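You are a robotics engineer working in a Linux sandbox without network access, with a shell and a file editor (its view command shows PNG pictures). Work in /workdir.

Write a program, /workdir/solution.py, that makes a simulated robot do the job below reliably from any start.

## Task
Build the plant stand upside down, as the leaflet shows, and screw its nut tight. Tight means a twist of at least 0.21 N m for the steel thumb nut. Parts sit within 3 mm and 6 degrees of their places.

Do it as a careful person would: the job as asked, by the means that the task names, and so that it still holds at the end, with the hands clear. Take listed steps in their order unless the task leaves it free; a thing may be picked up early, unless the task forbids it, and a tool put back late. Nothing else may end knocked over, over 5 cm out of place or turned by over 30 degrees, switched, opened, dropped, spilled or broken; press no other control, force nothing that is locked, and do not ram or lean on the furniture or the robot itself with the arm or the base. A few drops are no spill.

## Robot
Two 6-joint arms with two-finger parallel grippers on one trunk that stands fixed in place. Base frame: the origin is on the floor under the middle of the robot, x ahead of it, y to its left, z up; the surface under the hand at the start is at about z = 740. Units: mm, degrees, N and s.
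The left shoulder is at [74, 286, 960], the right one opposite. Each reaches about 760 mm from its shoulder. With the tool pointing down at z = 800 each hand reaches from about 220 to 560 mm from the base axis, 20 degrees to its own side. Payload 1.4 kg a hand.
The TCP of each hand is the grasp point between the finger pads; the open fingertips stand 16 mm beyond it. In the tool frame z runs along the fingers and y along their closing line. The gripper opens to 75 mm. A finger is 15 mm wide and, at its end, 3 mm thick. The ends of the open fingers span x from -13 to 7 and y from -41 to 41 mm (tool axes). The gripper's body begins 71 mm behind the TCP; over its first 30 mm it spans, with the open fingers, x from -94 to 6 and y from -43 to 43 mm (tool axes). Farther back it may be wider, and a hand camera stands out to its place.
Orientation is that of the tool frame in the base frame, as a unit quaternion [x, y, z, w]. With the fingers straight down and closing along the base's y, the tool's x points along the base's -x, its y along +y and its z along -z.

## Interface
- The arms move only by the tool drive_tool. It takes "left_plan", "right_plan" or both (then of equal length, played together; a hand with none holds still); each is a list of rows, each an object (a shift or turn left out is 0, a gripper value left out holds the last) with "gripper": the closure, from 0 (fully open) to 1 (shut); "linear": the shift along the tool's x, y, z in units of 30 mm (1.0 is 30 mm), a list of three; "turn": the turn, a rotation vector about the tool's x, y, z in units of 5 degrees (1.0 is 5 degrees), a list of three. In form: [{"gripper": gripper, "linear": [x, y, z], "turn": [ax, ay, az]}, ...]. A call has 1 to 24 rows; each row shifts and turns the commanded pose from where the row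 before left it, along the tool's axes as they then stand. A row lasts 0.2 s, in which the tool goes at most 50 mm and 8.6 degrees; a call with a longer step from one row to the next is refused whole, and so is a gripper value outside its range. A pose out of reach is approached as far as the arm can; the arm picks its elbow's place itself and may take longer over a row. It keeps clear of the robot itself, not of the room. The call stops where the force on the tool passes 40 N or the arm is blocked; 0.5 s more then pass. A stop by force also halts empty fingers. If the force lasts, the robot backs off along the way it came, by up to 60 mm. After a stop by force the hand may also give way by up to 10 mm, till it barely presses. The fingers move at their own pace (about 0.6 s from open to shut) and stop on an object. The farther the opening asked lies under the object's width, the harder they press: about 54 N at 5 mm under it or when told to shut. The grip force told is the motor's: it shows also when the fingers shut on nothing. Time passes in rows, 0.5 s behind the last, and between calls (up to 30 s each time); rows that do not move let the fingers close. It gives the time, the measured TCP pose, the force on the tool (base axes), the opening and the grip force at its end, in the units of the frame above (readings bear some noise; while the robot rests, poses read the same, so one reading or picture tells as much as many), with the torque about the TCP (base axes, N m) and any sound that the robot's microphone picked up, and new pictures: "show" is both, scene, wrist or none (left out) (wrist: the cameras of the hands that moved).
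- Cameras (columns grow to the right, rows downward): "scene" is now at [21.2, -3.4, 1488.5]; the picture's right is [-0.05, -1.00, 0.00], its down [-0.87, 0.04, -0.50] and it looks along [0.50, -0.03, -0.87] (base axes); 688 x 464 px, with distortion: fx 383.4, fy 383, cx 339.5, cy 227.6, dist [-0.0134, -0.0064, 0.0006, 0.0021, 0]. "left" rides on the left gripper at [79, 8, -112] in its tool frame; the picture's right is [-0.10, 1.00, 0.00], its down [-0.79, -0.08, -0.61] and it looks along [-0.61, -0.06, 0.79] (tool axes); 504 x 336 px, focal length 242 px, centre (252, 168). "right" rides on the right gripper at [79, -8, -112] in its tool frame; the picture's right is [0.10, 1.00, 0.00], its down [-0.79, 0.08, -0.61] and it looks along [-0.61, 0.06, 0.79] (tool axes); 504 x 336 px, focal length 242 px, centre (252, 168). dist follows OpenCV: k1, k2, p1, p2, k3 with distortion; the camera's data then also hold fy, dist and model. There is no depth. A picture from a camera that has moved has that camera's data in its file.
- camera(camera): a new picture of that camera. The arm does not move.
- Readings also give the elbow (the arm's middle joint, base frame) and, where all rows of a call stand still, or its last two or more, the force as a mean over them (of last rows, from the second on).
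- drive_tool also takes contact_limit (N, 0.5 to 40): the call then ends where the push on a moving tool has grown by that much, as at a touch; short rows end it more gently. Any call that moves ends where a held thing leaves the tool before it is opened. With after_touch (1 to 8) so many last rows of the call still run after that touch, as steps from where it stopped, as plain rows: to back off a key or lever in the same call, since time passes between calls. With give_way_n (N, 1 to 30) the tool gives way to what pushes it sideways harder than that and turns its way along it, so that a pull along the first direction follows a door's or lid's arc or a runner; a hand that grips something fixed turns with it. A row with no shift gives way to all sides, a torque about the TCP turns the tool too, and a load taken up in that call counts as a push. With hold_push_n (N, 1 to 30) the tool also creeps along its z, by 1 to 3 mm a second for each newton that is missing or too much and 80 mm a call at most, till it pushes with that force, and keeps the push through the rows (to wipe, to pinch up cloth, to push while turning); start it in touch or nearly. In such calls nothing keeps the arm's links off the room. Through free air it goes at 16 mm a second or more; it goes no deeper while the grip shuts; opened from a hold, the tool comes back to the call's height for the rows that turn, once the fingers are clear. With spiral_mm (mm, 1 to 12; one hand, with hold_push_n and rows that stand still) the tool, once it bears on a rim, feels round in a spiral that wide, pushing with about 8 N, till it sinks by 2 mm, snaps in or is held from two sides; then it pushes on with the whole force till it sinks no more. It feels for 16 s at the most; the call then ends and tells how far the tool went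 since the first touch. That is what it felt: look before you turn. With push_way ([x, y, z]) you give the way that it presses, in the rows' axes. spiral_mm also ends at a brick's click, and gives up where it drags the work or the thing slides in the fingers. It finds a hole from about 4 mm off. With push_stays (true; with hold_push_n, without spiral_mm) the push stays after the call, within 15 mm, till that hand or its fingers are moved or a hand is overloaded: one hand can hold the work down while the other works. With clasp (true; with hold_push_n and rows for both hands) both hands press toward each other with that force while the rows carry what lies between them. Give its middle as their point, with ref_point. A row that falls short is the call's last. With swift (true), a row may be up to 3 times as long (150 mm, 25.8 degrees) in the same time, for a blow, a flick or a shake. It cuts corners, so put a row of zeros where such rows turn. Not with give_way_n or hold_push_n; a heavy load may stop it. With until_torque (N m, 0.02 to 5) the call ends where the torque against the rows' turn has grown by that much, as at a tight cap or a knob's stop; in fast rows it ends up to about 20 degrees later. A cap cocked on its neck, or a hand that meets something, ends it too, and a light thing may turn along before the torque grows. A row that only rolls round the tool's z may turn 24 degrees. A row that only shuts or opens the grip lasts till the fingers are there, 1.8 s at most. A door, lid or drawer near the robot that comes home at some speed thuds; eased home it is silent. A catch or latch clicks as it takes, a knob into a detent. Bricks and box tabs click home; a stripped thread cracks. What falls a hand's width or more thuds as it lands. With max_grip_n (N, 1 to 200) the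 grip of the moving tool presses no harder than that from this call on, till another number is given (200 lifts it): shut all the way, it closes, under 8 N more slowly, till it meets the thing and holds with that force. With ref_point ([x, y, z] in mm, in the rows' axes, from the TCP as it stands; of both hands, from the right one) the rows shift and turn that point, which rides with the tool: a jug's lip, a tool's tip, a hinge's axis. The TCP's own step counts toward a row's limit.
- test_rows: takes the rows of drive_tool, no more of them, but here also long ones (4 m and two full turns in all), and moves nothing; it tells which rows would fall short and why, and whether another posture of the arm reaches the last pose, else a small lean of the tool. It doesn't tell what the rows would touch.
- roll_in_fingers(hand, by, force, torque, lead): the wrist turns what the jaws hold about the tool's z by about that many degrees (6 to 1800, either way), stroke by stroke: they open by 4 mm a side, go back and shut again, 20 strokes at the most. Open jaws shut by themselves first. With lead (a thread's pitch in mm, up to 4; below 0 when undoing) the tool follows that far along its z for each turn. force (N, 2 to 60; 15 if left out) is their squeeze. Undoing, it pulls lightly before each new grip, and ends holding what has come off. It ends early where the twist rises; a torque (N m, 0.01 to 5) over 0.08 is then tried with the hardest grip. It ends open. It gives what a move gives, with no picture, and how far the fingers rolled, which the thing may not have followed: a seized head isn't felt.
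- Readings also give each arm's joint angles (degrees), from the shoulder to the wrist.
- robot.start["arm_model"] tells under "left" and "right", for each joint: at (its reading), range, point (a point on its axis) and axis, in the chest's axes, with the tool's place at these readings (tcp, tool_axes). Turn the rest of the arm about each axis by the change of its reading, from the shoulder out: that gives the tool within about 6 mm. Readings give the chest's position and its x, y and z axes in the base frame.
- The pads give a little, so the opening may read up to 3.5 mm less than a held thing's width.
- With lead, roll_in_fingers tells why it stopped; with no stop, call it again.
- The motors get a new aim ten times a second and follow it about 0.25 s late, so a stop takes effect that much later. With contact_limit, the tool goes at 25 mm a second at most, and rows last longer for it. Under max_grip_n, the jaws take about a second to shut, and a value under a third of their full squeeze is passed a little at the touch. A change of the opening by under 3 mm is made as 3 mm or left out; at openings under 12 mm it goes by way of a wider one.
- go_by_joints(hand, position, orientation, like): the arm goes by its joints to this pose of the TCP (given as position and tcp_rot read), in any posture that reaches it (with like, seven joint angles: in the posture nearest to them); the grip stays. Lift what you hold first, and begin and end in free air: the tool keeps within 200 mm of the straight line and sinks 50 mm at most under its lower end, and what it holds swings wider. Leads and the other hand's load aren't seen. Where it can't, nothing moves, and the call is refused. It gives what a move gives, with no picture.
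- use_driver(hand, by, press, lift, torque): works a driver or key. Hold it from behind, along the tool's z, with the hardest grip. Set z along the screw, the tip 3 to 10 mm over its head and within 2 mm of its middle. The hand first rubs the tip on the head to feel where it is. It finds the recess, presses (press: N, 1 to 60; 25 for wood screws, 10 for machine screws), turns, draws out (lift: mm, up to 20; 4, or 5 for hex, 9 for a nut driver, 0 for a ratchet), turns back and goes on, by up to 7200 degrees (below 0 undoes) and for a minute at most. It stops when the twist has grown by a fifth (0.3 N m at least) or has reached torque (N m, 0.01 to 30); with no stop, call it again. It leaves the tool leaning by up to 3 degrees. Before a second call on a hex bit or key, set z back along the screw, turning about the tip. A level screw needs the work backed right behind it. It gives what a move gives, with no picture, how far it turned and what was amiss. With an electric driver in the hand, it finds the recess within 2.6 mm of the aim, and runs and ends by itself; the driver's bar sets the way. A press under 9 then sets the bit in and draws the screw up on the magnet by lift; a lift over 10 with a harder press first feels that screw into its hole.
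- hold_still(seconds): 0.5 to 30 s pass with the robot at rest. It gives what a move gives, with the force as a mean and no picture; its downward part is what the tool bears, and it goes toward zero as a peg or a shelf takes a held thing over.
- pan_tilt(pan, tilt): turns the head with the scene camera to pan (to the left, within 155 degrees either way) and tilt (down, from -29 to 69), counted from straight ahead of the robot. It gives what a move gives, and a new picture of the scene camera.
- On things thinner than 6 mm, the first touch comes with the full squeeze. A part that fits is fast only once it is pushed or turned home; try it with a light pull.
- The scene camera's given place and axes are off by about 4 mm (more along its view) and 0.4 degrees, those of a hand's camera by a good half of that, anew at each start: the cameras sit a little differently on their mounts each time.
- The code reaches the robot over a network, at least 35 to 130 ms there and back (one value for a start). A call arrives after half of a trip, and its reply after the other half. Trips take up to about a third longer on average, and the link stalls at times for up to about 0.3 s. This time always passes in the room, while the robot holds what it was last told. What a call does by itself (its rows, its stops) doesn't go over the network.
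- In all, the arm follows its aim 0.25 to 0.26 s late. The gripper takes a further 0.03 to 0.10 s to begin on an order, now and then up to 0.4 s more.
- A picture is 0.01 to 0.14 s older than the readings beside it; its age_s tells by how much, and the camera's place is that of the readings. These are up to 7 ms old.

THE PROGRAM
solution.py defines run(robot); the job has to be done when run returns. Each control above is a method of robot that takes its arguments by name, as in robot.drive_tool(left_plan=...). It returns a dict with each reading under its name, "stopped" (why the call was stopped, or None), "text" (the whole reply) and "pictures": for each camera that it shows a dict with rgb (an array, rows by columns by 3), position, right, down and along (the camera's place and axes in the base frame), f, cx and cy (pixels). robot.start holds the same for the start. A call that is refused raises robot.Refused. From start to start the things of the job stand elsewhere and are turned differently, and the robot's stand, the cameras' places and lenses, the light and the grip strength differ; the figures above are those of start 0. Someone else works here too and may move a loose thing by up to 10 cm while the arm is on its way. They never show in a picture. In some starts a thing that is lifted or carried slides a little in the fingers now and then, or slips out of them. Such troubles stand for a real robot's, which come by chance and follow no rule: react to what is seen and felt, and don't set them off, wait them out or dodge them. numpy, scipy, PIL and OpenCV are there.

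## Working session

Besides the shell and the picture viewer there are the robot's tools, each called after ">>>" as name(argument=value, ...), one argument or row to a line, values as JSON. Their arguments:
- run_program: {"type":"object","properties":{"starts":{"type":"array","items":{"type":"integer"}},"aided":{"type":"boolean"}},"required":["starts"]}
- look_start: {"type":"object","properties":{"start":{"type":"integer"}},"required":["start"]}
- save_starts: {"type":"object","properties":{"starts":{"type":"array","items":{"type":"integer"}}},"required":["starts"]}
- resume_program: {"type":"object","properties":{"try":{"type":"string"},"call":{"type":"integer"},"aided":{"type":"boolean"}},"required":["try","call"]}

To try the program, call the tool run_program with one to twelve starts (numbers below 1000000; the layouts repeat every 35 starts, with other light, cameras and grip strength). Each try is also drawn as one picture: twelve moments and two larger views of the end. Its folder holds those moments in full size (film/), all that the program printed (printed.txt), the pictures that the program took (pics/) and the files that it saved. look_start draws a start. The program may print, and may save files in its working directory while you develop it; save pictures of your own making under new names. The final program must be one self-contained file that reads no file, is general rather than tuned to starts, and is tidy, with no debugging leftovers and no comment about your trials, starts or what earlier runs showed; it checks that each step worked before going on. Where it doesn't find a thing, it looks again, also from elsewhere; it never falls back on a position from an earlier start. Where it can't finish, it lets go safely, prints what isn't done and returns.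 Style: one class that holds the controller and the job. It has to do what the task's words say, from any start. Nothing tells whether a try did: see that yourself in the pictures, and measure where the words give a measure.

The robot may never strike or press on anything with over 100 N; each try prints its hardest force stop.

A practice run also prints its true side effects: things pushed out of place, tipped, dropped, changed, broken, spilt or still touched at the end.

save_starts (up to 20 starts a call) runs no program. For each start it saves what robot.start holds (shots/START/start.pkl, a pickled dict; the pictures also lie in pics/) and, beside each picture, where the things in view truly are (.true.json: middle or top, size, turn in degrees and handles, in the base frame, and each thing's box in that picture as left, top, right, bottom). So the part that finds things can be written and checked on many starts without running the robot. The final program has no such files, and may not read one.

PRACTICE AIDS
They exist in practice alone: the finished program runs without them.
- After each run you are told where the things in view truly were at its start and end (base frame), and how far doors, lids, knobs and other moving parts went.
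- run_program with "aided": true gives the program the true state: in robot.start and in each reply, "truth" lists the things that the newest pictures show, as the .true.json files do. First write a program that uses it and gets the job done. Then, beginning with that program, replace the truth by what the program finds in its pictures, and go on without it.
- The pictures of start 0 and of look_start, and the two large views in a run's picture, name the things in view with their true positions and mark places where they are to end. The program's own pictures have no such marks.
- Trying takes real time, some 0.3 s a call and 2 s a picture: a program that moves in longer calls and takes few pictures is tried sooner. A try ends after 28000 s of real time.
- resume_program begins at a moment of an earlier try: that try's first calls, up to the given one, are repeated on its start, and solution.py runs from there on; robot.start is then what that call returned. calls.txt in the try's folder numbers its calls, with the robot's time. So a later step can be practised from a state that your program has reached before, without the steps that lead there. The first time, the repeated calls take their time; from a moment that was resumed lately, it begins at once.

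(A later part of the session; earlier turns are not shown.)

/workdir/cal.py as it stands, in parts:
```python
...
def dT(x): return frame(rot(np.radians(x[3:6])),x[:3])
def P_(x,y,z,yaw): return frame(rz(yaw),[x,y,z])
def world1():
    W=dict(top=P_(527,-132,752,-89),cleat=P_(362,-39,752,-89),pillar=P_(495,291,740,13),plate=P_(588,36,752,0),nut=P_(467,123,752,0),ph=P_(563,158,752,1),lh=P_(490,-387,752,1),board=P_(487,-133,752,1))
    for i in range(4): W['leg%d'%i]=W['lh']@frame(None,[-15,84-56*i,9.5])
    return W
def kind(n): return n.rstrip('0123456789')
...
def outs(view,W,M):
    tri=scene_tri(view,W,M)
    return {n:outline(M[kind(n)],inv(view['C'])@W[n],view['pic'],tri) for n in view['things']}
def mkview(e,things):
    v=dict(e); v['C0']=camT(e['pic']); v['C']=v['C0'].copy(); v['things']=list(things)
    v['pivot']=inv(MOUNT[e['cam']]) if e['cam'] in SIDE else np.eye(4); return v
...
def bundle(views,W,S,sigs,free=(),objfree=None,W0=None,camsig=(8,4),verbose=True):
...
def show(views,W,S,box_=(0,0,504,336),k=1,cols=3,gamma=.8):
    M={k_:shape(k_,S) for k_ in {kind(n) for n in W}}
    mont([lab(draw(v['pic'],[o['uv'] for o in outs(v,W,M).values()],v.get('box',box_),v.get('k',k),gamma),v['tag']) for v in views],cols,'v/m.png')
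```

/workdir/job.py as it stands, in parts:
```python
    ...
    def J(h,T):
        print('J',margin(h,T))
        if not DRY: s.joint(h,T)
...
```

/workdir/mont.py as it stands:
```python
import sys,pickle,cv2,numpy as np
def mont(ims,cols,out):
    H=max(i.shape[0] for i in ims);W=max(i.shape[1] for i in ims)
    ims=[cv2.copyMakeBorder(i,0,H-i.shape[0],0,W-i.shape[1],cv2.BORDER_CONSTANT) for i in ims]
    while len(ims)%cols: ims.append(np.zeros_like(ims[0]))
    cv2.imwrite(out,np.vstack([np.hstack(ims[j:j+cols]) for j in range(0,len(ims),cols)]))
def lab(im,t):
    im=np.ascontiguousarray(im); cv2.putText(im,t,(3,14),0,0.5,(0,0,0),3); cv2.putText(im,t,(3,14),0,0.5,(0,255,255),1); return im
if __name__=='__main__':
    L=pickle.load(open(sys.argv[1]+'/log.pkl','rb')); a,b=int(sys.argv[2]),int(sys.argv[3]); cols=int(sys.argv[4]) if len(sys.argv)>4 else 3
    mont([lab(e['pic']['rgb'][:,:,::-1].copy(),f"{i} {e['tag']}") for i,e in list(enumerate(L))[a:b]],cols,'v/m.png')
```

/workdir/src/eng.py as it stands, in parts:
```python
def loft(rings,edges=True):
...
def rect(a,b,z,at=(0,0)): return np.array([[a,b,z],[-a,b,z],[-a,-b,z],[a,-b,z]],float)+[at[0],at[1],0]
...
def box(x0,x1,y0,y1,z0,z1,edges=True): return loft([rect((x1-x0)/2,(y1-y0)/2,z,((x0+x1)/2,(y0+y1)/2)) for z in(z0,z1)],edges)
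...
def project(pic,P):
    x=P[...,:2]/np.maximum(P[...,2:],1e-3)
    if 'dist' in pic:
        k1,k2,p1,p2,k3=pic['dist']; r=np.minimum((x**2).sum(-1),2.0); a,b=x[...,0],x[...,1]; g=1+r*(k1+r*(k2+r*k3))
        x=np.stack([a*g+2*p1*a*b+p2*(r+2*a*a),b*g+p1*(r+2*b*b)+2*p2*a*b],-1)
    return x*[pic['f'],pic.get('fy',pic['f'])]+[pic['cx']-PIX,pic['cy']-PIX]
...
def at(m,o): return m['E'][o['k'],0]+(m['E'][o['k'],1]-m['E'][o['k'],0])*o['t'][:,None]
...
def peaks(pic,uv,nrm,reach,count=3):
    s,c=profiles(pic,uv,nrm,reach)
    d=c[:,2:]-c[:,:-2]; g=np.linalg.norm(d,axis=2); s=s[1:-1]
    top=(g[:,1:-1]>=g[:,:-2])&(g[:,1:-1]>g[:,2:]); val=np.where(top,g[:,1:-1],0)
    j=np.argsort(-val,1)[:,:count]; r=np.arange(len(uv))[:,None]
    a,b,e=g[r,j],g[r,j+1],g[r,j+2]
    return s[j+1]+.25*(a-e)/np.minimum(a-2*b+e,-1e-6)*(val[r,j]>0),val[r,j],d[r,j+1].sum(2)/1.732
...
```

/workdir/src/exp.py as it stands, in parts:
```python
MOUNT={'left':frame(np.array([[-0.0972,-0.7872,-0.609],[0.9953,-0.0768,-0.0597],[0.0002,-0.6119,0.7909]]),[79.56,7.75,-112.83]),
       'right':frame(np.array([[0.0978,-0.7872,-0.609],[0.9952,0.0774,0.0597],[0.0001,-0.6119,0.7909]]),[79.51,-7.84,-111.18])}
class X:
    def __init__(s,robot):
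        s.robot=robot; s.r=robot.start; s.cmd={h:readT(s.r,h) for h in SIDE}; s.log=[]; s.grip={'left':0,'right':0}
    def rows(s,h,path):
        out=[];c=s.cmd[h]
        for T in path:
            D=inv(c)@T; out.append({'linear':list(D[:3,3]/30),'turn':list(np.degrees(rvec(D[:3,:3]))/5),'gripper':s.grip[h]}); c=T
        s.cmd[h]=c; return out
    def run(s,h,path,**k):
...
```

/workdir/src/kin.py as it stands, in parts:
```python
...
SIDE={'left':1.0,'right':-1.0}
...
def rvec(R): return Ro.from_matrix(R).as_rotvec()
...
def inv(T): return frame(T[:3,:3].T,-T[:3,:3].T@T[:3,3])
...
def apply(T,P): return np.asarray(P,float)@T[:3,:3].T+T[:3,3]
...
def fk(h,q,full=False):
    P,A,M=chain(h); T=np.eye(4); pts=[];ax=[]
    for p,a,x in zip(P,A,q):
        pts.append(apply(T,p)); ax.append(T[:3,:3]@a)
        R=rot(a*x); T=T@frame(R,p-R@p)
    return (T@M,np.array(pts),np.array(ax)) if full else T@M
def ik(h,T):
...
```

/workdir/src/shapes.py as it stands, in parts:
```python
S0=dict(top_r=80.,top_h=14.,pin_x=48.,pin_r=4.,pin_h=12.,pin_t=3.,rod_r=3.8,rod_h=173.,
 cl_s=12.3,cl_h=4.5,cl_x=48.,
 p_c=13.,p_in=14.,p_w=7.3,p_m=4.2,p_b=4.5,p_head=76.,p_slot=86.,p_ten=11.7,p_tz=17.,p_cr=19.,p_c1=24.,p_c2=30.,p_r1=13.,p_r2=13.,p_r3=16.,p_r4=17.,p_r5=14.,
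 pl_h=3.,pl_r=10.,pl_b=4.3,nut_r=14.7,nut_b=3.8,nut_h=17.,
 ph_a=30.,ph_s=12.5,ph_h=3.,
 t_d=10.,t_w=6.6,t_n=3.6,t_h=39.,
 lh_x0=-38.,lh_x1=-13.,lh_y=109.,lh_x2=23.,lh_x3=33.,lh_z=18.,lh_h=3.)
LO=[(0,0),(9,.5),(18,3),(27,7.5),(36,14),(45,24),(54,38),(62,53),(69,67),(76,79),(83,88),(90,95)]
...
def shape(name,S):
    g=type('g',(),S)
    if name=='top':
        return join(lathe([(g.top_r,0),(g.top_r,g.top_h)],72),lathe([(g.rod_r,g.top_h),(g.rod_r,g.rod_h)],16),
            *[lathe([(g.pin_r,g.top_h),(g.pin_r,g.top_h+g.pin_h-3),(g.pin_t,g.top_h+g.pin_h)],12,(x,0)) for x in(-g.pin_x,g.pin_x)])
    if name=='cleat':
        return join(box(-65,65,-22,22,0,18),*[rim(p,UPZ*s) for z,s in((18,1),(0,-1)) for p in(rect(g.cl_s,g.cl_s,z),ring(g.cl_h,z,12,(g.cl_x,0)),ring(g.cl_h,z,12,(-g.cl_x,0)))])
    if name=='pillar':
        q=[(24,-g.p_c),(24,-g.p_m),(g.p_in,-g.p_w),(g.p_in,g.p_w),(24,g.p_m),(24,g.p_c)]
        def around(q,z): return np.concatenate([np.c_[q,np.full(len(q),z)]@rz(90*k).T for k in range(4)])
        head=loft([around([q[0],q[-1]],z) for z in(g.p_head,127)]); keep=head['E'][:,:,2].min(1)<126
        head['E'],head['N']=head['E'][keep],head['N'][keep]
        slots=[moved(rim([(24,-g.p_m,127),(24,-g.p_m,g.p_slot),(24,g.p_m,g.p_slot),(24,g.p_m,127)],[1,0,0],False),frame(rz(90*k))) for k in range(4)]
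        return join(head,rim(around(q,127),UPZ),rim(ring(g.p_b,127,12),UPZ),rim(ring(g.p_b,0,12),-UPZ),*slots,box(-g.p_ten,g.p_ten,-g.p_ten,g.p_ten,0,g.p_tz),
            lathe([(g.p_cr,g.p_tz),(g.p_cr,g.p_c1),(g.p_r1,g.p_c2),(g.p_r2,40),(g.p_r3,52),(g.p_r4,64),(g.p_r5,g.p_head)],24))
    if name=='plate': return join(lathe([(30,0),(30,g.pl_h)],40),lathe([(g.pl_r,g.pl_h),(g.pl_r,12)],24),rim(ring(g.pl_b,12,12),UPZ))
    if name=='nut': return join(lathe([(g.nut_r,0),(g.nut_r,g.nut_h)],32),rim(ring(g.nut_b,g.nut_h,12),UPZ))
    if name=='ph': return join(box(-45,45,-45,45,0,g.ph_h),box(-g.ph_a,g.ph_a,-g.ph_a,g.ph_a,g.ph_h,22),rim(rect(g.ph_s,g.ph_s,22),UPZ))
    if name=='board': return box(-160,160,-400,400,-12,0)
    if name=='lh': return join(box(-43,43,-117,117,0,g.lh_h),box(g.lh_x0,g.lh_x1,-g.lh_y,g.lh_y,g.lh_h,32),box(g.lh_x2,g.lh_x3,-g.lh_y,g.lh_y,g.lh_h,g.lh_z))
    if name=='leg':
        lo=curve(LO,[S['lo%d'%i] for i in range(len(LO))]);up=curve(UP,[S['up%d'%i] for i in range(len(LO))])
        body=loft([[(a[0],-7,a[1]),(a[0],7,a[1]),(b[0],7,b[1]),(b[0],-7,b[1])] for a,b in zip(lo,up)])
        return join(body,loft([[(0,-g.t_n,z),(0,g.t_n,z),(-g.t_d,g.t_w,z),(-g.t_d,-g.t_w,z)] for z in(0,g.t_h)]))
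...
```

```bash
cd /workdir; cat >> src/eng.py <<'E'
def search(J,d,s,w,mean,cov,rng,count=600,gain=0.25):
    """Sampled search for the step x that lays the most outline points (moved by J x) on edges (at d, strength s)."""
    L=np.linalg.cholesky(cov); A=J@L; e,U=np.linalg.eigh(A.T@(A*w[:,None])/w.sum()); k=e>0.1
    B=L@U[:,k]; A=(J@B).astype(np.float32); base=(J@mean).astype(np.float32); n=k.sum()
    if n==0: return mean
    R=int(np.abs(d).max())+6; grid=np.arange(-R,R+.01,.5,dtype=np.float32); row=np.arange(len(J))*len(grid)
    Z=rng.normal(size=(4*count,n)); Z[0]=0; spread=np.sqrt(e.sum()); lam=np.sqrt(e[k])
    for sig in np.geomspace(max(min(spread/3,3.5),1.0),1.0,7):
        tab=(s[:,:,None]*np.exp(-(grid-d[:,:,None])**2/(2*sig*sig))).max(1).astype(np.float32)*w[:,None].astype(np.float32)
        idx=np.clip(((Z.astype(np.float32)@A.T+base+R)*2+.5).astype(np.int32),0,len(grid)-1)
        score=gain*tab.ravel()[idx+row].sum(1)-.5*(Z**2).sum(1)
        top=Z[np.argsort(-score)[:30]]
        Z=np.r_[top,top[rng.integers(30,size=count)]+rng.normal(size=(count,n))*np.minimum(sig*.7/lam/np.sqrt(n)*1.5,.6)]
    return mean+B@top[0]
E
cat >> cal.py <<'E'
rng=np.random.default_rng(0)
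def coarse(v,W,S,sig=(3.5,2.),mean=None):
    M={k:shape(k,S) for k in {kind(n) for n in W}}
    if mean is not None: v['C']=v['C0']@v['pivot']@dT(mean)@inv(v['pivot'])
    for sc in (1,.3):
        pv=v['C']@v['pivot'];Js=[];ds=[];ss=[];ws=[]
        for n,o in outs(v,W,M).items():
            if len(o['t'])<3: continue
            P=at(M[kind(n)],o); f=lambda T,P:((project(v['pic'],apply(T,P))-o['uv'])*o['n']).sum(1)
            Js.append(np.array([f(v['pivot']@inv(dT(np.eye(6)[a]*.01))@inv(pv)@W[n],P)/.01 for a in range(6)]).T)
            d,g,_=peaks(v['pic'],o['uv'],o['n'],int(22*sc+2),6); ds.append(d);ss.append(g*g/(g*g+100));ws.append(o['w'])
        x=search(*map(np.concatenate,(Js,ds,ss,ws)),np.zeros(6),np.diag(np.repeat(sig,3)**2*sc**2),rng)
        v['C']=pv@dT(x)@inv(v['pivot'])
E
python3 - <<'E'
s=open('src/shapes.py').read()
s=s.replace("    if name=='board': return box(-160,160,-400,400,-12,0)","""    if name=='board':
        c=rect(160,400,0); r=np.concatenate([np.linspace(c[i],c[(i+1)%4],10,endpoint=False) for i in range(4)])
        return loft([r-[0,0,12],r])""")
open('src/shapes.py','w').write(s)
E
cat > c1.py <<'E'
from cal import *
import time
L=pickle.load(open('runs/006_start1/log.pkl','rb'))
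W=world1(); W['top1']=P_(456,-176,752,-89); S=dict(S0); W0=dict(W)
V=[mkview(e,[n for n in W if n!=('top1' if i<20 else 'top')]) for i,e in enumerate(L) if e['cam']!='scene']
t=time.time()
for v in V: coarse(v,W,S)
print(time.time()-t)
bundle(V,W,S,[2,2,1.5])
for v in V: print(v['tag'],v['err'],round(v['rms'],2),round(v['n']))
pickle.dump((V,W,W0,S),open('c1.pkl','wb'))
show([V[i-1] for i in(2,6,9,13,16,20,24,26,27)],W,S,(60,0,460,230),1.5)
E
python3 c1.py
```

```text
3.6415977478027344
pil0 [ 1.35  0.63 -2.29  1.83  1.43 -3.36] 0.88 385
pil1 [ 1.82  1.86 -1.92  1.83  1.31 -3.36] 0.59 485
pil2 [ 4.13 -0.38 -1.8   2.15  0.16 -3.59] 0.98 438
pil3 [ 1.16  0.53 -1.78  0.65  2.11 -3.03] 0.85 287
pil4 [ 3.67 -1.49 -2.9   1.2   1.65 -3.52] 0.96 340
pil5 [ 6.3  -0.9  -3.97  1.13  1.56 -3.56] 0.89 380
up [ 1.67 -2.53 -1.93  1.76  1.16 -3.07] 0.82 393
ov0 [ 2.   -0.61 -1.38  1.05  1.72 -3.36] 0.84 624
ov1 [ 0.63 -0.32 -1.69  1.12  2.54 -3.39] 0.91 534
nut0 [ 2.89  1.49 -2.99  1.49  2.17 -3.58] 0.84 327
nut1 [ 6.92  0.13 -4.08  0.42  2.08 -3.91] 0.76 378
ph0 [ 3.38 -0.65 -2.21  1.48  1.95 -3.47] 0.92 278
pl0 [ 5.04  1.77 -6.53  0.99  3.06 -3.94] 0.88 277
pl1 [ 8.2   1.71 -7.3   0.56  4.07 -4.7 ] 0.87 273
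cl0 [ 1.7   1.8  -0.38  2.21  1.18 -3.62] 0.82 252
cl1 [-0.67  1.84 -0.82 -0.13  2.55 -3.15] 1.0 385
cl2 [ 2.14 -0.9   1.41 -0.24  3.31 -3.4 ] 0.79 562
up [ 2.13 -0.39 -1.58  1.27  1.58 -3.34] 0.59 568
ovr [ 5.28 -0.91 -3.28  0.71 -3.6   2.7 ] 0.97 613
top0 [ 0.79  4.49 -6.33  1.01 -3.01  2.67] 0.8 414
top1 [-0.32  6.79 -5.56  0.88 -3.44  2.  ] 0.68 357
top2 [ 2.26  4.18 -4.56  0.62 -3.56  2.37] 1.14 211
ovr [ 4.02 -0.16 -4.51  0.79 -3.75  2.55] 0.71 729
leg0 [ 4.59 -0.49 -2.58  0.09 -3.83  2.61] 0.79 738
leg1 [-0.92  2.25 -6.26  1.95 -3.1   3.47] 0.91 554
leg2 [  6.59  -0.09 -10.66   3.19   0.09   1.32] 0.89 603
leg3 [ 1.32  2.77 -3.37 -3.36 -1.86  3.82] 1.0 377
```

View /workdir/v/m.png

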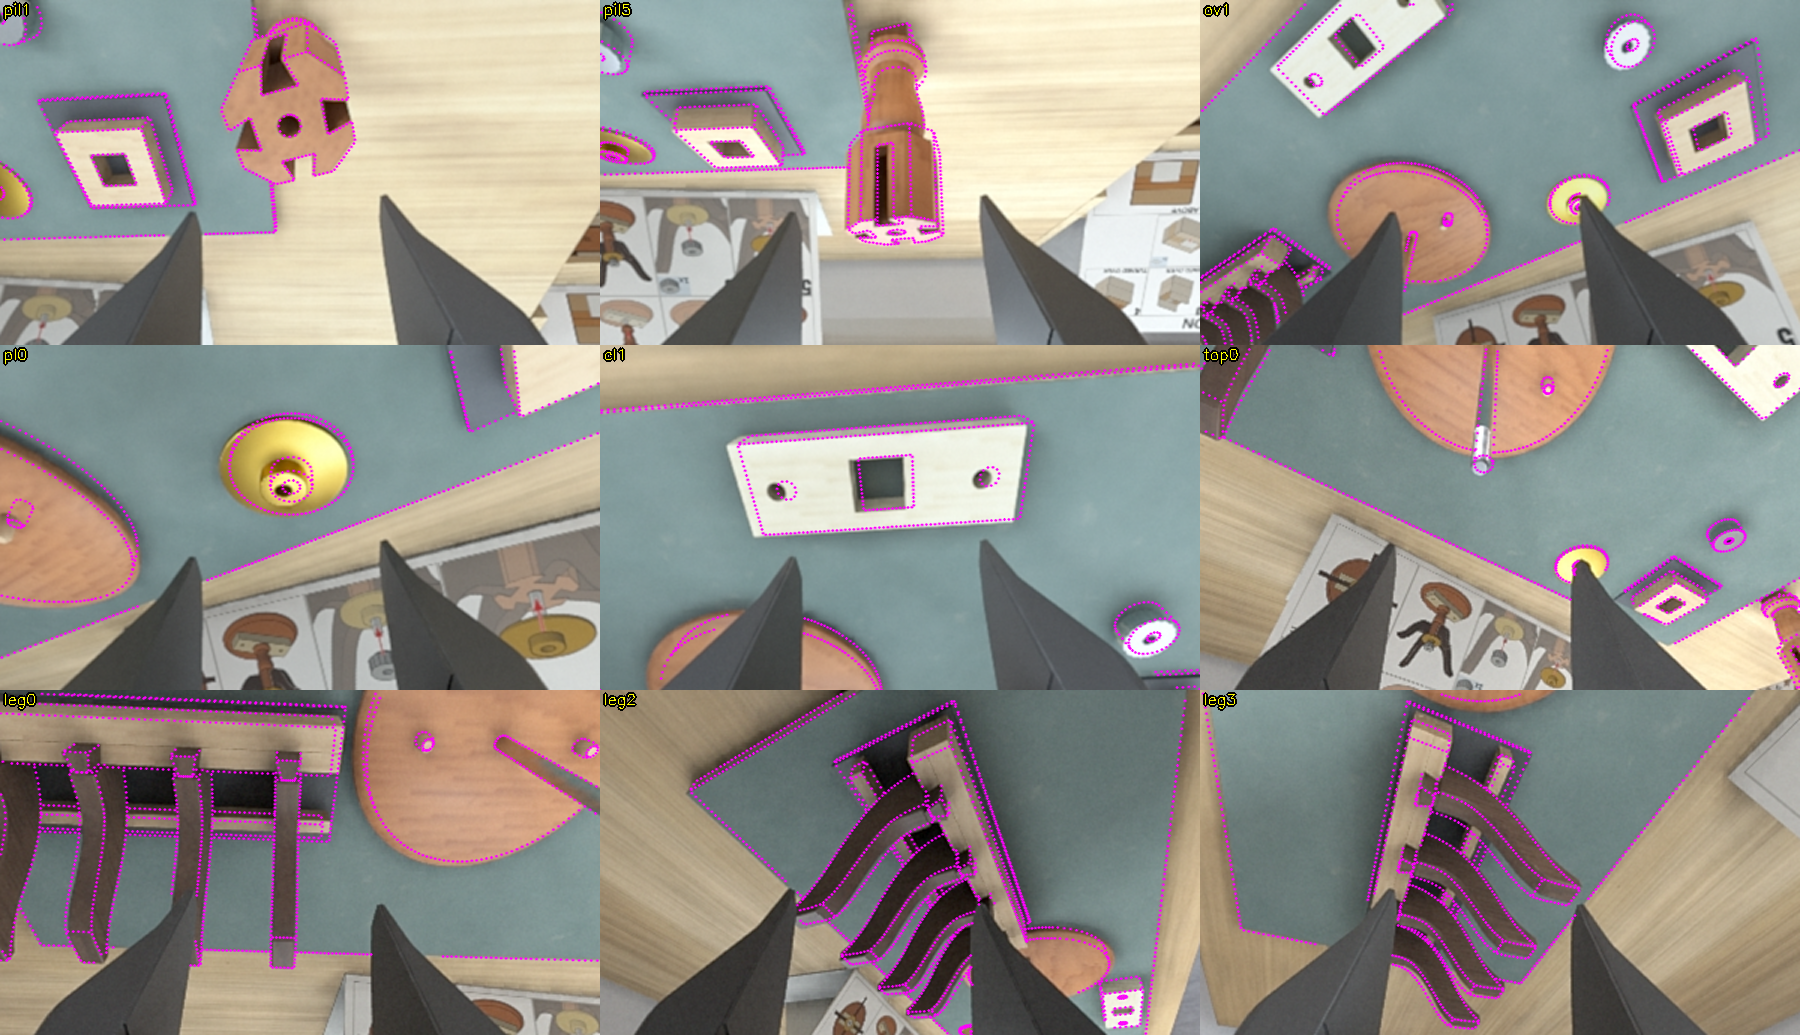

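```bash
cd /workdir; cat > c2.py <<'E'
from cal import *
V,W,W0,S=pickle.load(open('c1.pkl','rb'))
S.update(top_r=85,ph_a=28,lh_y=112,p_head=79,pin_x=47)
for v in V: coarse(v,W,S,(2,1))
OF={n:(.5,.5,.02,.02,.02,.4) for n in W}
for i in range(4): OF['leg%d'%i]=(2,.5,.5,.3,1,.5)
OF['board']=(1,1,.02,.02,.02,.4)
free=[p for p in S if p[:2] not in('lo','up')]
bundle(V,W,S,[3,2.5,2,2],free,OF,W0,verbose=False)
for v in V: coarse(v,W,S,(2,1))
bundle(V,W,S,[2,1.5,1.2,1,1,.8,.8],list(S),OF,W0)
for v in V: print(v['tag'],v['err'],round(v['rms'],2),round(v['n']))
for n in W: E=inv(W0[n])@W[n]; print(n,E[:3,3],np.degrees(rvec(E[:3,:3])))
pickle.dump((V,W,W0,S),open('c2.pkl','wb'))
for i,b,k in((2,(195,0,335,140),4),(6,(170,5,340,175),3.3),(13,(180,20,320,160),4),(16,(130,0,350,200),2.6),(24,(220,0,480,200),2.2),(27,(160,0,330,170),3.3)): V[i-1]['box']=b;V[i-1]['k']=k
show([V[i-1] for i in(2,6,13,16,24,27)],W,S)
E
time python3 c2.py
```

```text
top_r=86.59(0.13) top_h=9.24(0.22) pin_x=47.95(0.47) pin_r=3.24(0.28) pin_h=12.00(0.69) pin_t=1.31(0.60) rod_r=3.65(0.08) rod_h=170.85(0.73) cl_s=12.23(0.18) cl_h=3.10(0.41) cl_x=47.70(0.54) p_c=10.78(0.15) p_in=13.99(0.17) p_w=6.10(0.27) p_m=3.48(0.18) p_b=3.79(0.27) p_head=78.67(0.48) p_slot=86.49(0.66) p_ten=11.78(0.30) p_tz=20.14(1.19) p_cr=19.98(0.25) p_c1=19.87(0.54) p_c2=28.51(1.35) p_r1=13.74(0.93) p_r2=13.88(0.81) p_r3=17.29(0.51) p_r4=18.26(0.73) p_r5=14.58(1.37) pl_h=2.50(0.21) pl_r=9.50(0.19) pl_b=3.65(0.34) nut_r=14.79(0.15) nut_b=0.66(0.63) nut_h=16.03(0.36) ph_a=29.98(0.08) ph_s=12.63(0.15) ph_h=0.53(0.17) t_d=11.58(0.26) t_w=6.72(0.23) t_n=3.86(0.29) t_h=39.66(0.41) lh_x0=-40.22(0.13) lh_x1=-16.10(0.20) lh_y=114.37(0.22) lh_x2=23.21(0.28) lh_x3=32.00(0.33) lh_z=8.89(0.47) lh_h=2.28(0.26) lo0=0.18(1.31) up0=-0.85(0.72) lo1=-0.06(1.02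) up1=-0.07(0.71) lo2=0.09(0.96) up2=-0.91(0.70) lo3=0.46(0.90) up3=-1.76(0.70) lo4=0.33(0.71) up4=-1.60(0.59) lo5=0.19(0.67) up5=-2.88(0.52) lo6=-0.02(0.62) up6=-2.45(0.49) lo7=0.57(0.61) up7=-2.51(0.51) lo8=1.29(0.63) up8=-1.55(0.56) lo9=-0.14(0.68) up9=-1.85(0.62) lo10=-2.07(0.73) up10=-0.87(0.55) lo11=-0.79(0.77) up11=-0.01(0.54)
pil0 [ 1.07 -0.03 -2.77  1.77  1.61 -3.51] 0.45 331
pil1 [ 1.24  0.99 -1.46  1.96  1.49 -3.4 ] 0.36 390
pil2 [ 2.98 -2.14 -0.19  1.99  0.01 -3.6 ] 0.52 373
pil3 [-1.72 -1.6   1.28  1.64  3.13 -2.79] 0.86 93
pil4 [ 3.63 -2.31 -3.49  1.08  1.68 -3.7 ] 0.51 259
pil5 [ 5.46 -2.68 -2.78  1.06  1.48 -3.52] 0.51 279
up [ 0.84 -1.77 -4.1   2.13  1.78 -3.36] 0.52 305
ov0 [ 1.32 -0.52 -3.    1.34  1.94 -3.43] 0.53 492
ov1 [ 0.43 -4.81 -0.24  1.5   1.67 -3.05] 0.5 328
nut0 [ 2.02  0.05 -1.4   1.16  1.67 -3.65] 0.51 274
nut1 [ 6.74 -1.35 -6.09  1.24  2.27 -3.37] 0.44 279
ph0 [ 2.78 -2.45 -2.59  2.24  1.95 -3.02] 0.46 251
pl0 [ 4.94 -1.37 -5.41  1.55  1.96 -3.07] 0.38 194
pl1 [ 5.82 -4.75 -2.09  1.94  2.09 -2.91] 0.36 179
cl0 [ 0.03 -0.1   0.27  1.18  2.4  -3.42] 0.44 228
cl1 [ 0.31 -0.43 -1.53 -0.08  2.47 -3.25] 0.47 391
cl2 [ 3.08 -1.95 -1.28 -0.4   2.64 -2.78] 0.48 420
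up [ 1.46 -0.54 -1.75  1.5   1.53 -3.22] 0.46 473
ovr [ 8.82 -0.96 -5.62  0.85 -3.78  3.31] 0.61 504
top0 [ 0.71  3.5  -6.28  0.84 -2.93  2.65] 0.51 350
top1 [ 0.87  6.43 -5.26  0.9  -3.69  1.99] 0.42 343
top2 [ 5.98  4.96 -6.99  0.97 -4.05  2.8 ] 0.59 208
ovr [ 5.49 -0.58 -5.11  0.65 -3.56  2.85] 0.57 576
leg0 [ 4.63  0.09 -3.7   0.21 -3.58  2.99] 0.36 862
leg1 [ 8.19 -0.36 -5.62 -0.57 -4.33  2.43] 0.66 280
leg2 [  7.54  -1.8  -11.1    2.76   0.18   1.57] 0.5 523
leg3 [-0.78  6.05 -6.08 -2.16 -0.82  3.4 ] 0.58 320
top [ 0.01  0.16 -0.  ] [-0.   -0.   -0.05]
cleat [-0.21 -0.4   0.  ] [ 0.    0.   -0.37]
pillar [ 0.11  0.67 -0.  ] [-0.    0.   -0.34]
plate [-0.1  -0.05  0.  ] [-0.  0. -0.]
nut [ 0.05  0.41 -0.  ] [-0. -0.  0.]
ph [ 0.06 -0.66  0.  ] [ 0.   -0.   -0.16]
lh [ 0.49 -0.03  0.  ] [-0.   -0.   -0.36]
board [-0.62 -0.59 -0.01] [-0.01  0.   -0.22]
leg0 [1.42 0.47 0.02] [0.03 0.2  0.02]
leg1 [ 1.15  0.   -0.14] [ 0.05  0.33 -0.03]
leg2 [ 0.21 -0.2   0.01] [-0.07  0.58 -0.5 ]
leg3 [-0.35 -0.53  0.09] [ 0.07  0.63 -0.44]
top1 [ 0.12  0.13 -0.  ] [ 0.   -0.    0.03]
real	0m22.672s
user	0m42.065s
sys	0m0.271s
```

View /workdir/v/m.png

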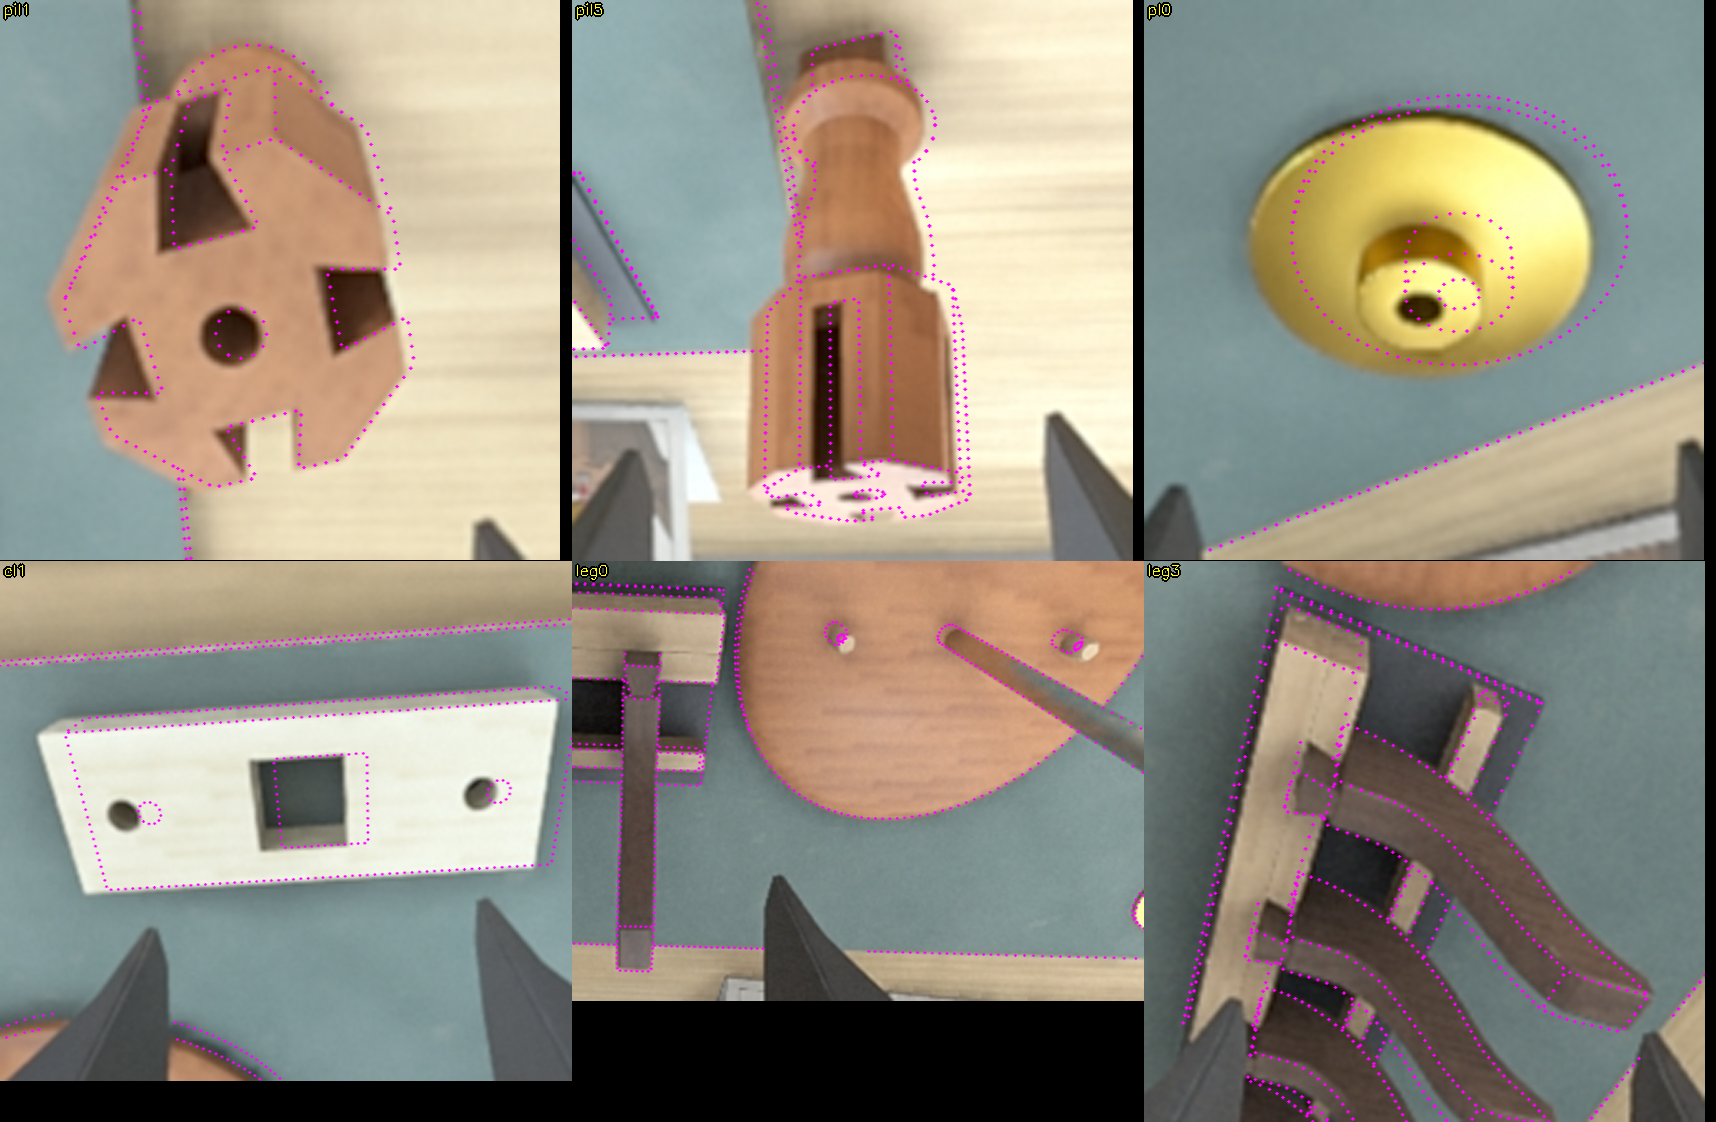

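```bash
cd /workdir; cat > c3.py <<'E'
from cal import *
V,W,W0,S=pickle.load(open('c2.pkl','rb'))
S=dict(S0);S.update(top_r=87,ph_a=30,lh_y=114,p_head=79,pin_x=48,p_c=11)
for i,names in ((2,['pillar','ph','board']),(9,['cleat','ph','plate','top','nut']),(13,['plate','ph','top']),(16,['cleat','nut']),(18,['cleat','ph','pillar','nut','plate','board'])):
    v0=V[i-1]
    for n in names:
        v=dict(v0); v['things']=[n]; v['C0']=v0['C']; v['C']=v0['C'].copy()
        coarse(v,W,S,(6,.02)); bundle([v],W,S,[1.5,1,1],camsig=(8,.02))
        print(v['tag'],n,'apparent shift in world',-(v['C'][:3,3]-v0['C'][:3,3]),round(v['rms'],2),round(v['n']))
E
time python3 c3.py
```

```text
pil1 pillar apparent shift in world [-0.22  0.02  0.18] 0.76 76
pil1 ph apparent shift in world [-0.41  0.6   0.93] 0.43 183
pil1 board apparent shift in world [ 0.01 -0.12 -0.06] 0.4 84
ov1 cleat apparent shift in world [ 2.98  0.06 -1.09] 0.62 16
ov1 ph apparent shift in world [ 0.78 -0.31 -0.96] 0.48 79
ov1 plate apparent shift in world [1.54 1.21 0.38] 0.82 9
ov1 top apparent shift in world [ 0.63 -1.86 -2.35] 0.83 44
ov1 nut apparent shift in world [-3.07 -0.8  -0.17] 1.05 5
pl0 plate apparent shift in world [ 0.94 -3.33 -2.66] 0.79 46
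pl0 ph apparent shift in world [ 0.89 -1.05 -0.88] 0.28 25
pl0 top apparent shift in world [-2.14 -2.83 -2.3 ] 0.77 35
cl1 cleat apparent shift in world [-0.6   1.    1.43] 0.67 122
cl1 nut apparent shift in world [-0.63 -1.21 -0.67] 0.78 15
up cleat apparent shift in world [-0.4   0.41  0.82] 0.44 91
up ph apparent shift in world [-1.68  0.69  2.52] 0.36 138
up pillar apparent shift in world [ 0.78 -0.2  -1.08] 0.67 34
up nut apparent shift in world [-1.38 -0.07  1.45] 0.57 25Traceback (most recent call last):
  File "/workdir/c3.py", line 8, in <module>
    coarse(v,W,S,(6,.02)); bundle([v],W,S,[1.5,1,1],camsig=(8,.02))
    ~~~~~~^^^^^^^^^^^^^^^
  File "/workdir/cal.py", line 73, in coarse
    x=search(*map(np.concatenate,(Js,ds,ss,ws)),np.zeros(6),np.diag(np.repeat(sig,3)**2*sc**2),rng)
ValueError: need at least one array to concatenate

real	0m1.198s
user	0m2.143s
sys	0m0.060s
```

```bash
cd /workdir; python3 - <<'E'
s=open('src/exp.py').read()
s=s.replace("class X:","for _m in MOUNT.values(): _m[:3,:3]=Ro.from_matrix(_m[:3,:3]).as_matrix()\nclass X:")
open('src/exp.py','w').write(s)
s=open('src/shapes.py').read()
s=s.replace("top_r=80.","top_r=87.").replace("p_c=13.","p_c=11.").replace("p_head=76.","p_head=79.").replace("lh_x0=-38.,lh_x1=-13.,lh_y=109.","lh_x0=-40.,lh_x1=-16.,lh_y=114.").replace("lh_z=18.","lh_z=16.")
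open('src/shapes.py','w').write(s)
E
export OMP_NUM_THREADS=1 OPENBLAS_NUM_THREADS=1; python3 c1.py >/dev/null; sed -i '/^S.update/d' c2.py; python3 c2.py
```

```text
top_r=86.78(0.10) top_h=9.65(0.14) pin_x=48.07(0.25) pin_r=3.72(0.15) pin_h=19.86(0.28) pin_t=2.94(0.21) rod_r=3.80(0.06) rod_h=173.07(0.60) cl_s=12.22(0.10) cl_h=4.21(0.14) cl_x=48.04(0.20) p_c=12.09(0.09) p_in=13.95(0.09) p_w=6.82(0.14) p_m=3.57(0.09) p_b=4.40(0.14) p_head=80.82(0.31) p_slot=87.21(0.53) p_ten=10.99(0.31) p_tz=15.60(0.39) p_cr=19.95(0.13) p_c1=21.67(0.35) p_c2=26.54(0.67) p_r1=13.69(0.36) p_r2=13.98(0.52) p_r3=17.58(0.36) p_r4=18.90(0.45) p_r5=13.97(1.32) pl_h=2.95(0.14) pl_r=10.50(0.12) pl_b=3.79(0.24) nut_r=14.86(0.08) nut_b=3.71(0.17) nut_h=17.08(0.19) ph_a=30.06(0.06) ph_s=12.81(0.10) ph_h=4.20(0.13) t_d=11.51(0.20) t_w=6.85(0.16) t_n=3.45(0.23) t_h=40.10(0.32) lh_x0=-39.12(0.11) lh_x1=-14.86(0.15) lh_y=114.24(0.16) lh_x2=18.68(0.17) lh_x3=27.28(0.24) lh_z=21.61(0.31) lh_h=3.88(0.19) lo0=0.19(1.34) up0=0.20(0.48) lo1=1.35(1.00) up1=0.71(0.54) lo2=1.54(0.75) up2=-0.02(0.54) lo3=0.72(0.72) up3=-1.03(0.54) lo4=1.52(0.58) up4=-1.08(0.48) lo5=0.99(0.53) up5=-2.22(0.44) lo6=1.24(0.47) up6=-1.78(0.42) lo7=1.88(0.47) up7=-1.58(0.44) lo8=2.72(0.52) up8=-0.49(0.48) lo9=1.21(0.60) up9=-0.96(0.54) lo10=-1.41(0.64) up10=0.43(0.51) lo11=1.92(0.63) up11=0.42(0.45)
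pil0 [ 1.36  2.73 -0.39  2.08  1.32 -3.35] 0.28 513
pil1 [ 1.36  2.74 -0.18  2.14  1.36 -3.36] 0.28 524
pil2 [ 4.34  1.85  0.02  2.16  0.05 -3.5 ] 0.31 669
pil3 [ 0.02  0.41 -0.29  1.08  2.46 -3.04] 0.26 376
pil4 [ 3.91  2.17 -0.5   1.66  1.39 -3.41] 0.27 547
pil5 [ 5.1   1.82 -0.46  1.59  1.41 -3.28] 0.29 574
up [ 1.93  0.45 -1.06  2.08  1.19 -3.15] 0.32 481
ov0 [ 3.28  2.86 -0.57  1.46  1.42 -3.23] 0.3 784
ov1 [ 5.01  3.39  0.87  1.18  1.59 -3.2 ] 0.3 742
nut0 [ 2.62  3.7   0.2   1.55  1.34 -3.25] 0.29 478
nut1 [ 5.55  4.59  0.2   1.29  1.58 -3.07] 0.35 471
ph0 [ 4.04  2.98  0.38  1.76  1.26 -3.1 ] 0.24 516
pl0 [ 5.93  5.75 -0.54  1.26  1.38 -2.94] 0.32 399
pl1 [ 7.84  5.19  2.01  1.32  1.7  -3.01] 0.31 410
cl0 [ 5.26  6.    3.13  1.23  1.71 -3.42] 0.31 459
cl1 [-0.03  5.9   2.25  0.08  2.04 -3.2 ] 0.25 681
cl2 [ 5.35  8.36  3.25  0.2   2.29 -2.71] 0.34 752
up [ 1.58  0.58 -0.98  1.45  1.49 -3.22] 0.35 567
ovr [ 4.61 -2.39 -4.9   0.59 -3.49  2.83] 0.3 867
top0 [ 1.86  5.81 -5.08  1.05 -3.19  2.65] 0.27 541
top1 [-0.72  6.15 -9.45  1.05 -3.16  2.13] 0.26 432
top2 [-0.24  3.69 -8.42  0.93 -3.33  2.5 ] 0.23 377
ovr [ 4.12 -1.5  -4.95  0.51 -3.55  2.71] 0.29 864
leg0 [ 4.23 -0.24 -3.28  0.04 -3.53  2.86] 0.26 988
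leg1 [ 2.36 -0.35 -8.15  0.48 -3.37  2.59] 0.28 833
leg2 [ 9.45  1.33 -7.76  3.09 -0.28  1.58] 0.3 811
leg3 [-0.12  1.08 -5.93 -3.38 -1.28  3.49] 0.24 648
top [ 0.14  0.05 -0.  ] [ 0.01 -0.   -0.2 ]
cleat [-0.19 -0.19  0.  ] [ 0.    0.   -0.26]
pillar [0.07 0.44 0.  ] [-0.   -0.   -0.06]
plate [0.12 0.33 0.  ] [ 0.  0. -0.]
nut [-0.37 -0.12 -0.  ] [ 0. -0.  0.]
ph [0.38 0.31 0.  ] [ 0.    0.   -0.16]
lh [-0.08 -0.22  0.  ] [ 0.    0.   -0.19]
board [ 0.32 -0.15 -0.01] [-0.01  0.01 -0.15]
leg0 [1.03 0.   0.02] [ 0.01  0.65 -0.08]
leg1 [ 0.78 -0.13  0.06] [ 0.06  0.72 -0.13]
leg2 [ 0.5  -0.23  0.04] [-0.09  0.74 -0.25]
leg3 [ 0.42 -0.35 -0.07] [-0.06  0.71 -0.17]
top1 [ 0.34  0.16 -0.  ] [ 0.   -0.    0.17]
```

View /workdir/v/m.png

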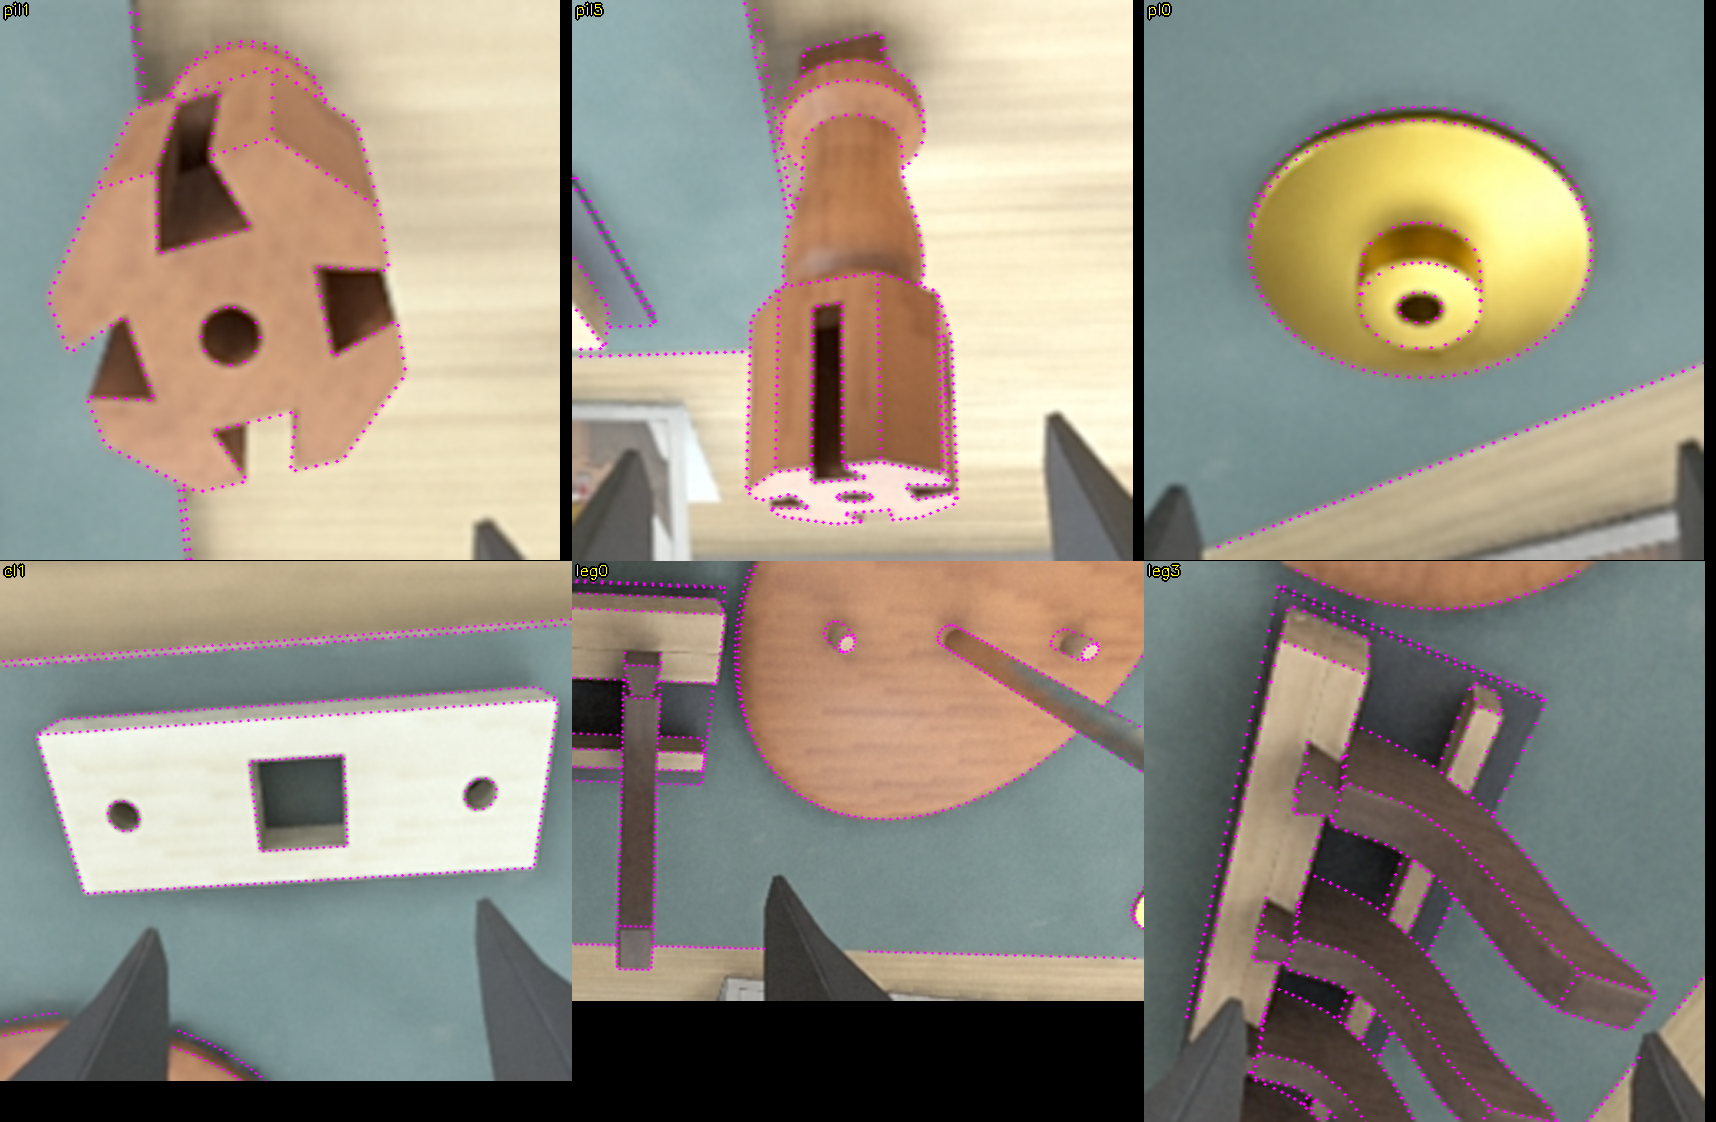

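```bash
cd /workdir
cat > c4.py <<'E'
from cal import *
V,W,W0,S=pickle.load(open('c2.pkl','rb'))
def basis(h,T):
    q=ik(h,T); _,P,A=fk(h,q,True); R=T[:3,:3]; p=T[:3,3]
    Jq=np.array([np.r_[R.T@np.cross(a,p-c)*np.pi/180,R.T@a] for a,c in zip(A,P)]).T
    return q,Jq,P,A
for h in SIDE:
    vs=[v for v in V if v['cam']==h]
    for model in ('off+mount','+base','+sag'):
        X=[];Y=[];Wt=[]
        for v in vs:
            T=v['C0']@inv(MOUNT[h]); q,Jq,P,A=basis(h,T); R=T[:3,:3];p=T[:3,3]
            cols=[Jq,np.eye(6)];pr=[3]*6+[3,3,3,.5,.5,.5]
            if model!='off+mount':
                B=np.zeros((6,6));B[:3,:3]=R.T
                for a in range(3): e=np.eye(3)[a];B[:,3+a]=np.r_[R.T@np.cross(e,p-P[0])*np.pi/180,R.T@e]
                cols.append(B);pr+=[2,2,2,.3,.3,.3]
            if model=='+sag':
                com=p-100*R[:,2]-44*R[:,0]; tau=np.array([a@np.cross(com-c,[0,0,-1]) for a,c in zip(A,P)])/300
                cols.append(Jq*tau);pr+=[1]*6
            X.append(np.hstack(cols));Y.append(v['err']);Wt.append(1/np.array([.5,.5,.5,.12,.12,.12]))
        X=np.concatenate(X);Y=np.concatenate(Y);Wt=np.concatenate(Wt)
        x=np.linalg.solve((X.T*Wt**2)@X+np.diag(1/np.array(pr)**2.),(X.T*Wt**2)@Y)
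        r=(Y-X@x).reshape(-1,6); print(h,model,x,'\n   res',r.std(0))
    print(np.mean([v['sd'] for v in vs],0))
E
python3 c4.py
```

```text
left off+mount [-1.02  0.77 -0.17  0.72 -1.83  2.14 -0.44  2.05 -3.83  0.02  0.07 -0.1 ] 
   res [1.15 1.59 1.25 0.33 0.19 0.15]
left +base [-0.72  1.35  0.3   0.47 -2.02  2.51  1.39  0.7  -3.65  0.13  0.39 -0.08  3.21  3.14 -1.62  0.03 -1.22  0.01] 
   res [0.5  0.67 0.57 0.07 0.14 0.11]
left +sag [-0.71  0.74  0.55  0.47 -2.08  2.51  1.4   0.68 -1.88  0.04  0.41 -0.08  3.44  3.36 -1.17 -0.   -1.22  0.01  0.    0.26 -0.2   1.33 -0.03  0.  ] 
   res [0.43 0.64 0.54 0.08 0.08 0.11]
[0.35 0.32 0.39 0.09 0.12 0.08]
right off+mount [-0.42 -3.35  3.06 -2.95  0.18  2.36  6.2   2.98  4.36 -0.15 -0.2   0.  ] 
   res [2.07 3.34 2.03 0.19 0.13 0.12]
right +base [ -0.28   0.03   0.53  -3.39   0.18   2.47   2.83   1.    -1.14  -0.17   0.05   0.05 -13.62   0.31   1.96  -0.    -0.71  -0.  ] 
   res [0.32 0.81 0.42 0.05 0.08 0.08]
right +sag [ -0.29  -0.69   0.77  -3.42   0.2    2.46   2.89   1.04  -0.63  -0.16   0.05   0.05 -13.28   0.38   2.15   0.03  -0.68  -0.     0.     0.41  -0.15   0.48   0.03   0.  ] 
   res [0.34 0.81 0.29 0.05 0.09 0.09]
[0.53 0.47 0.54 0.11 0.13 0.07]
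```

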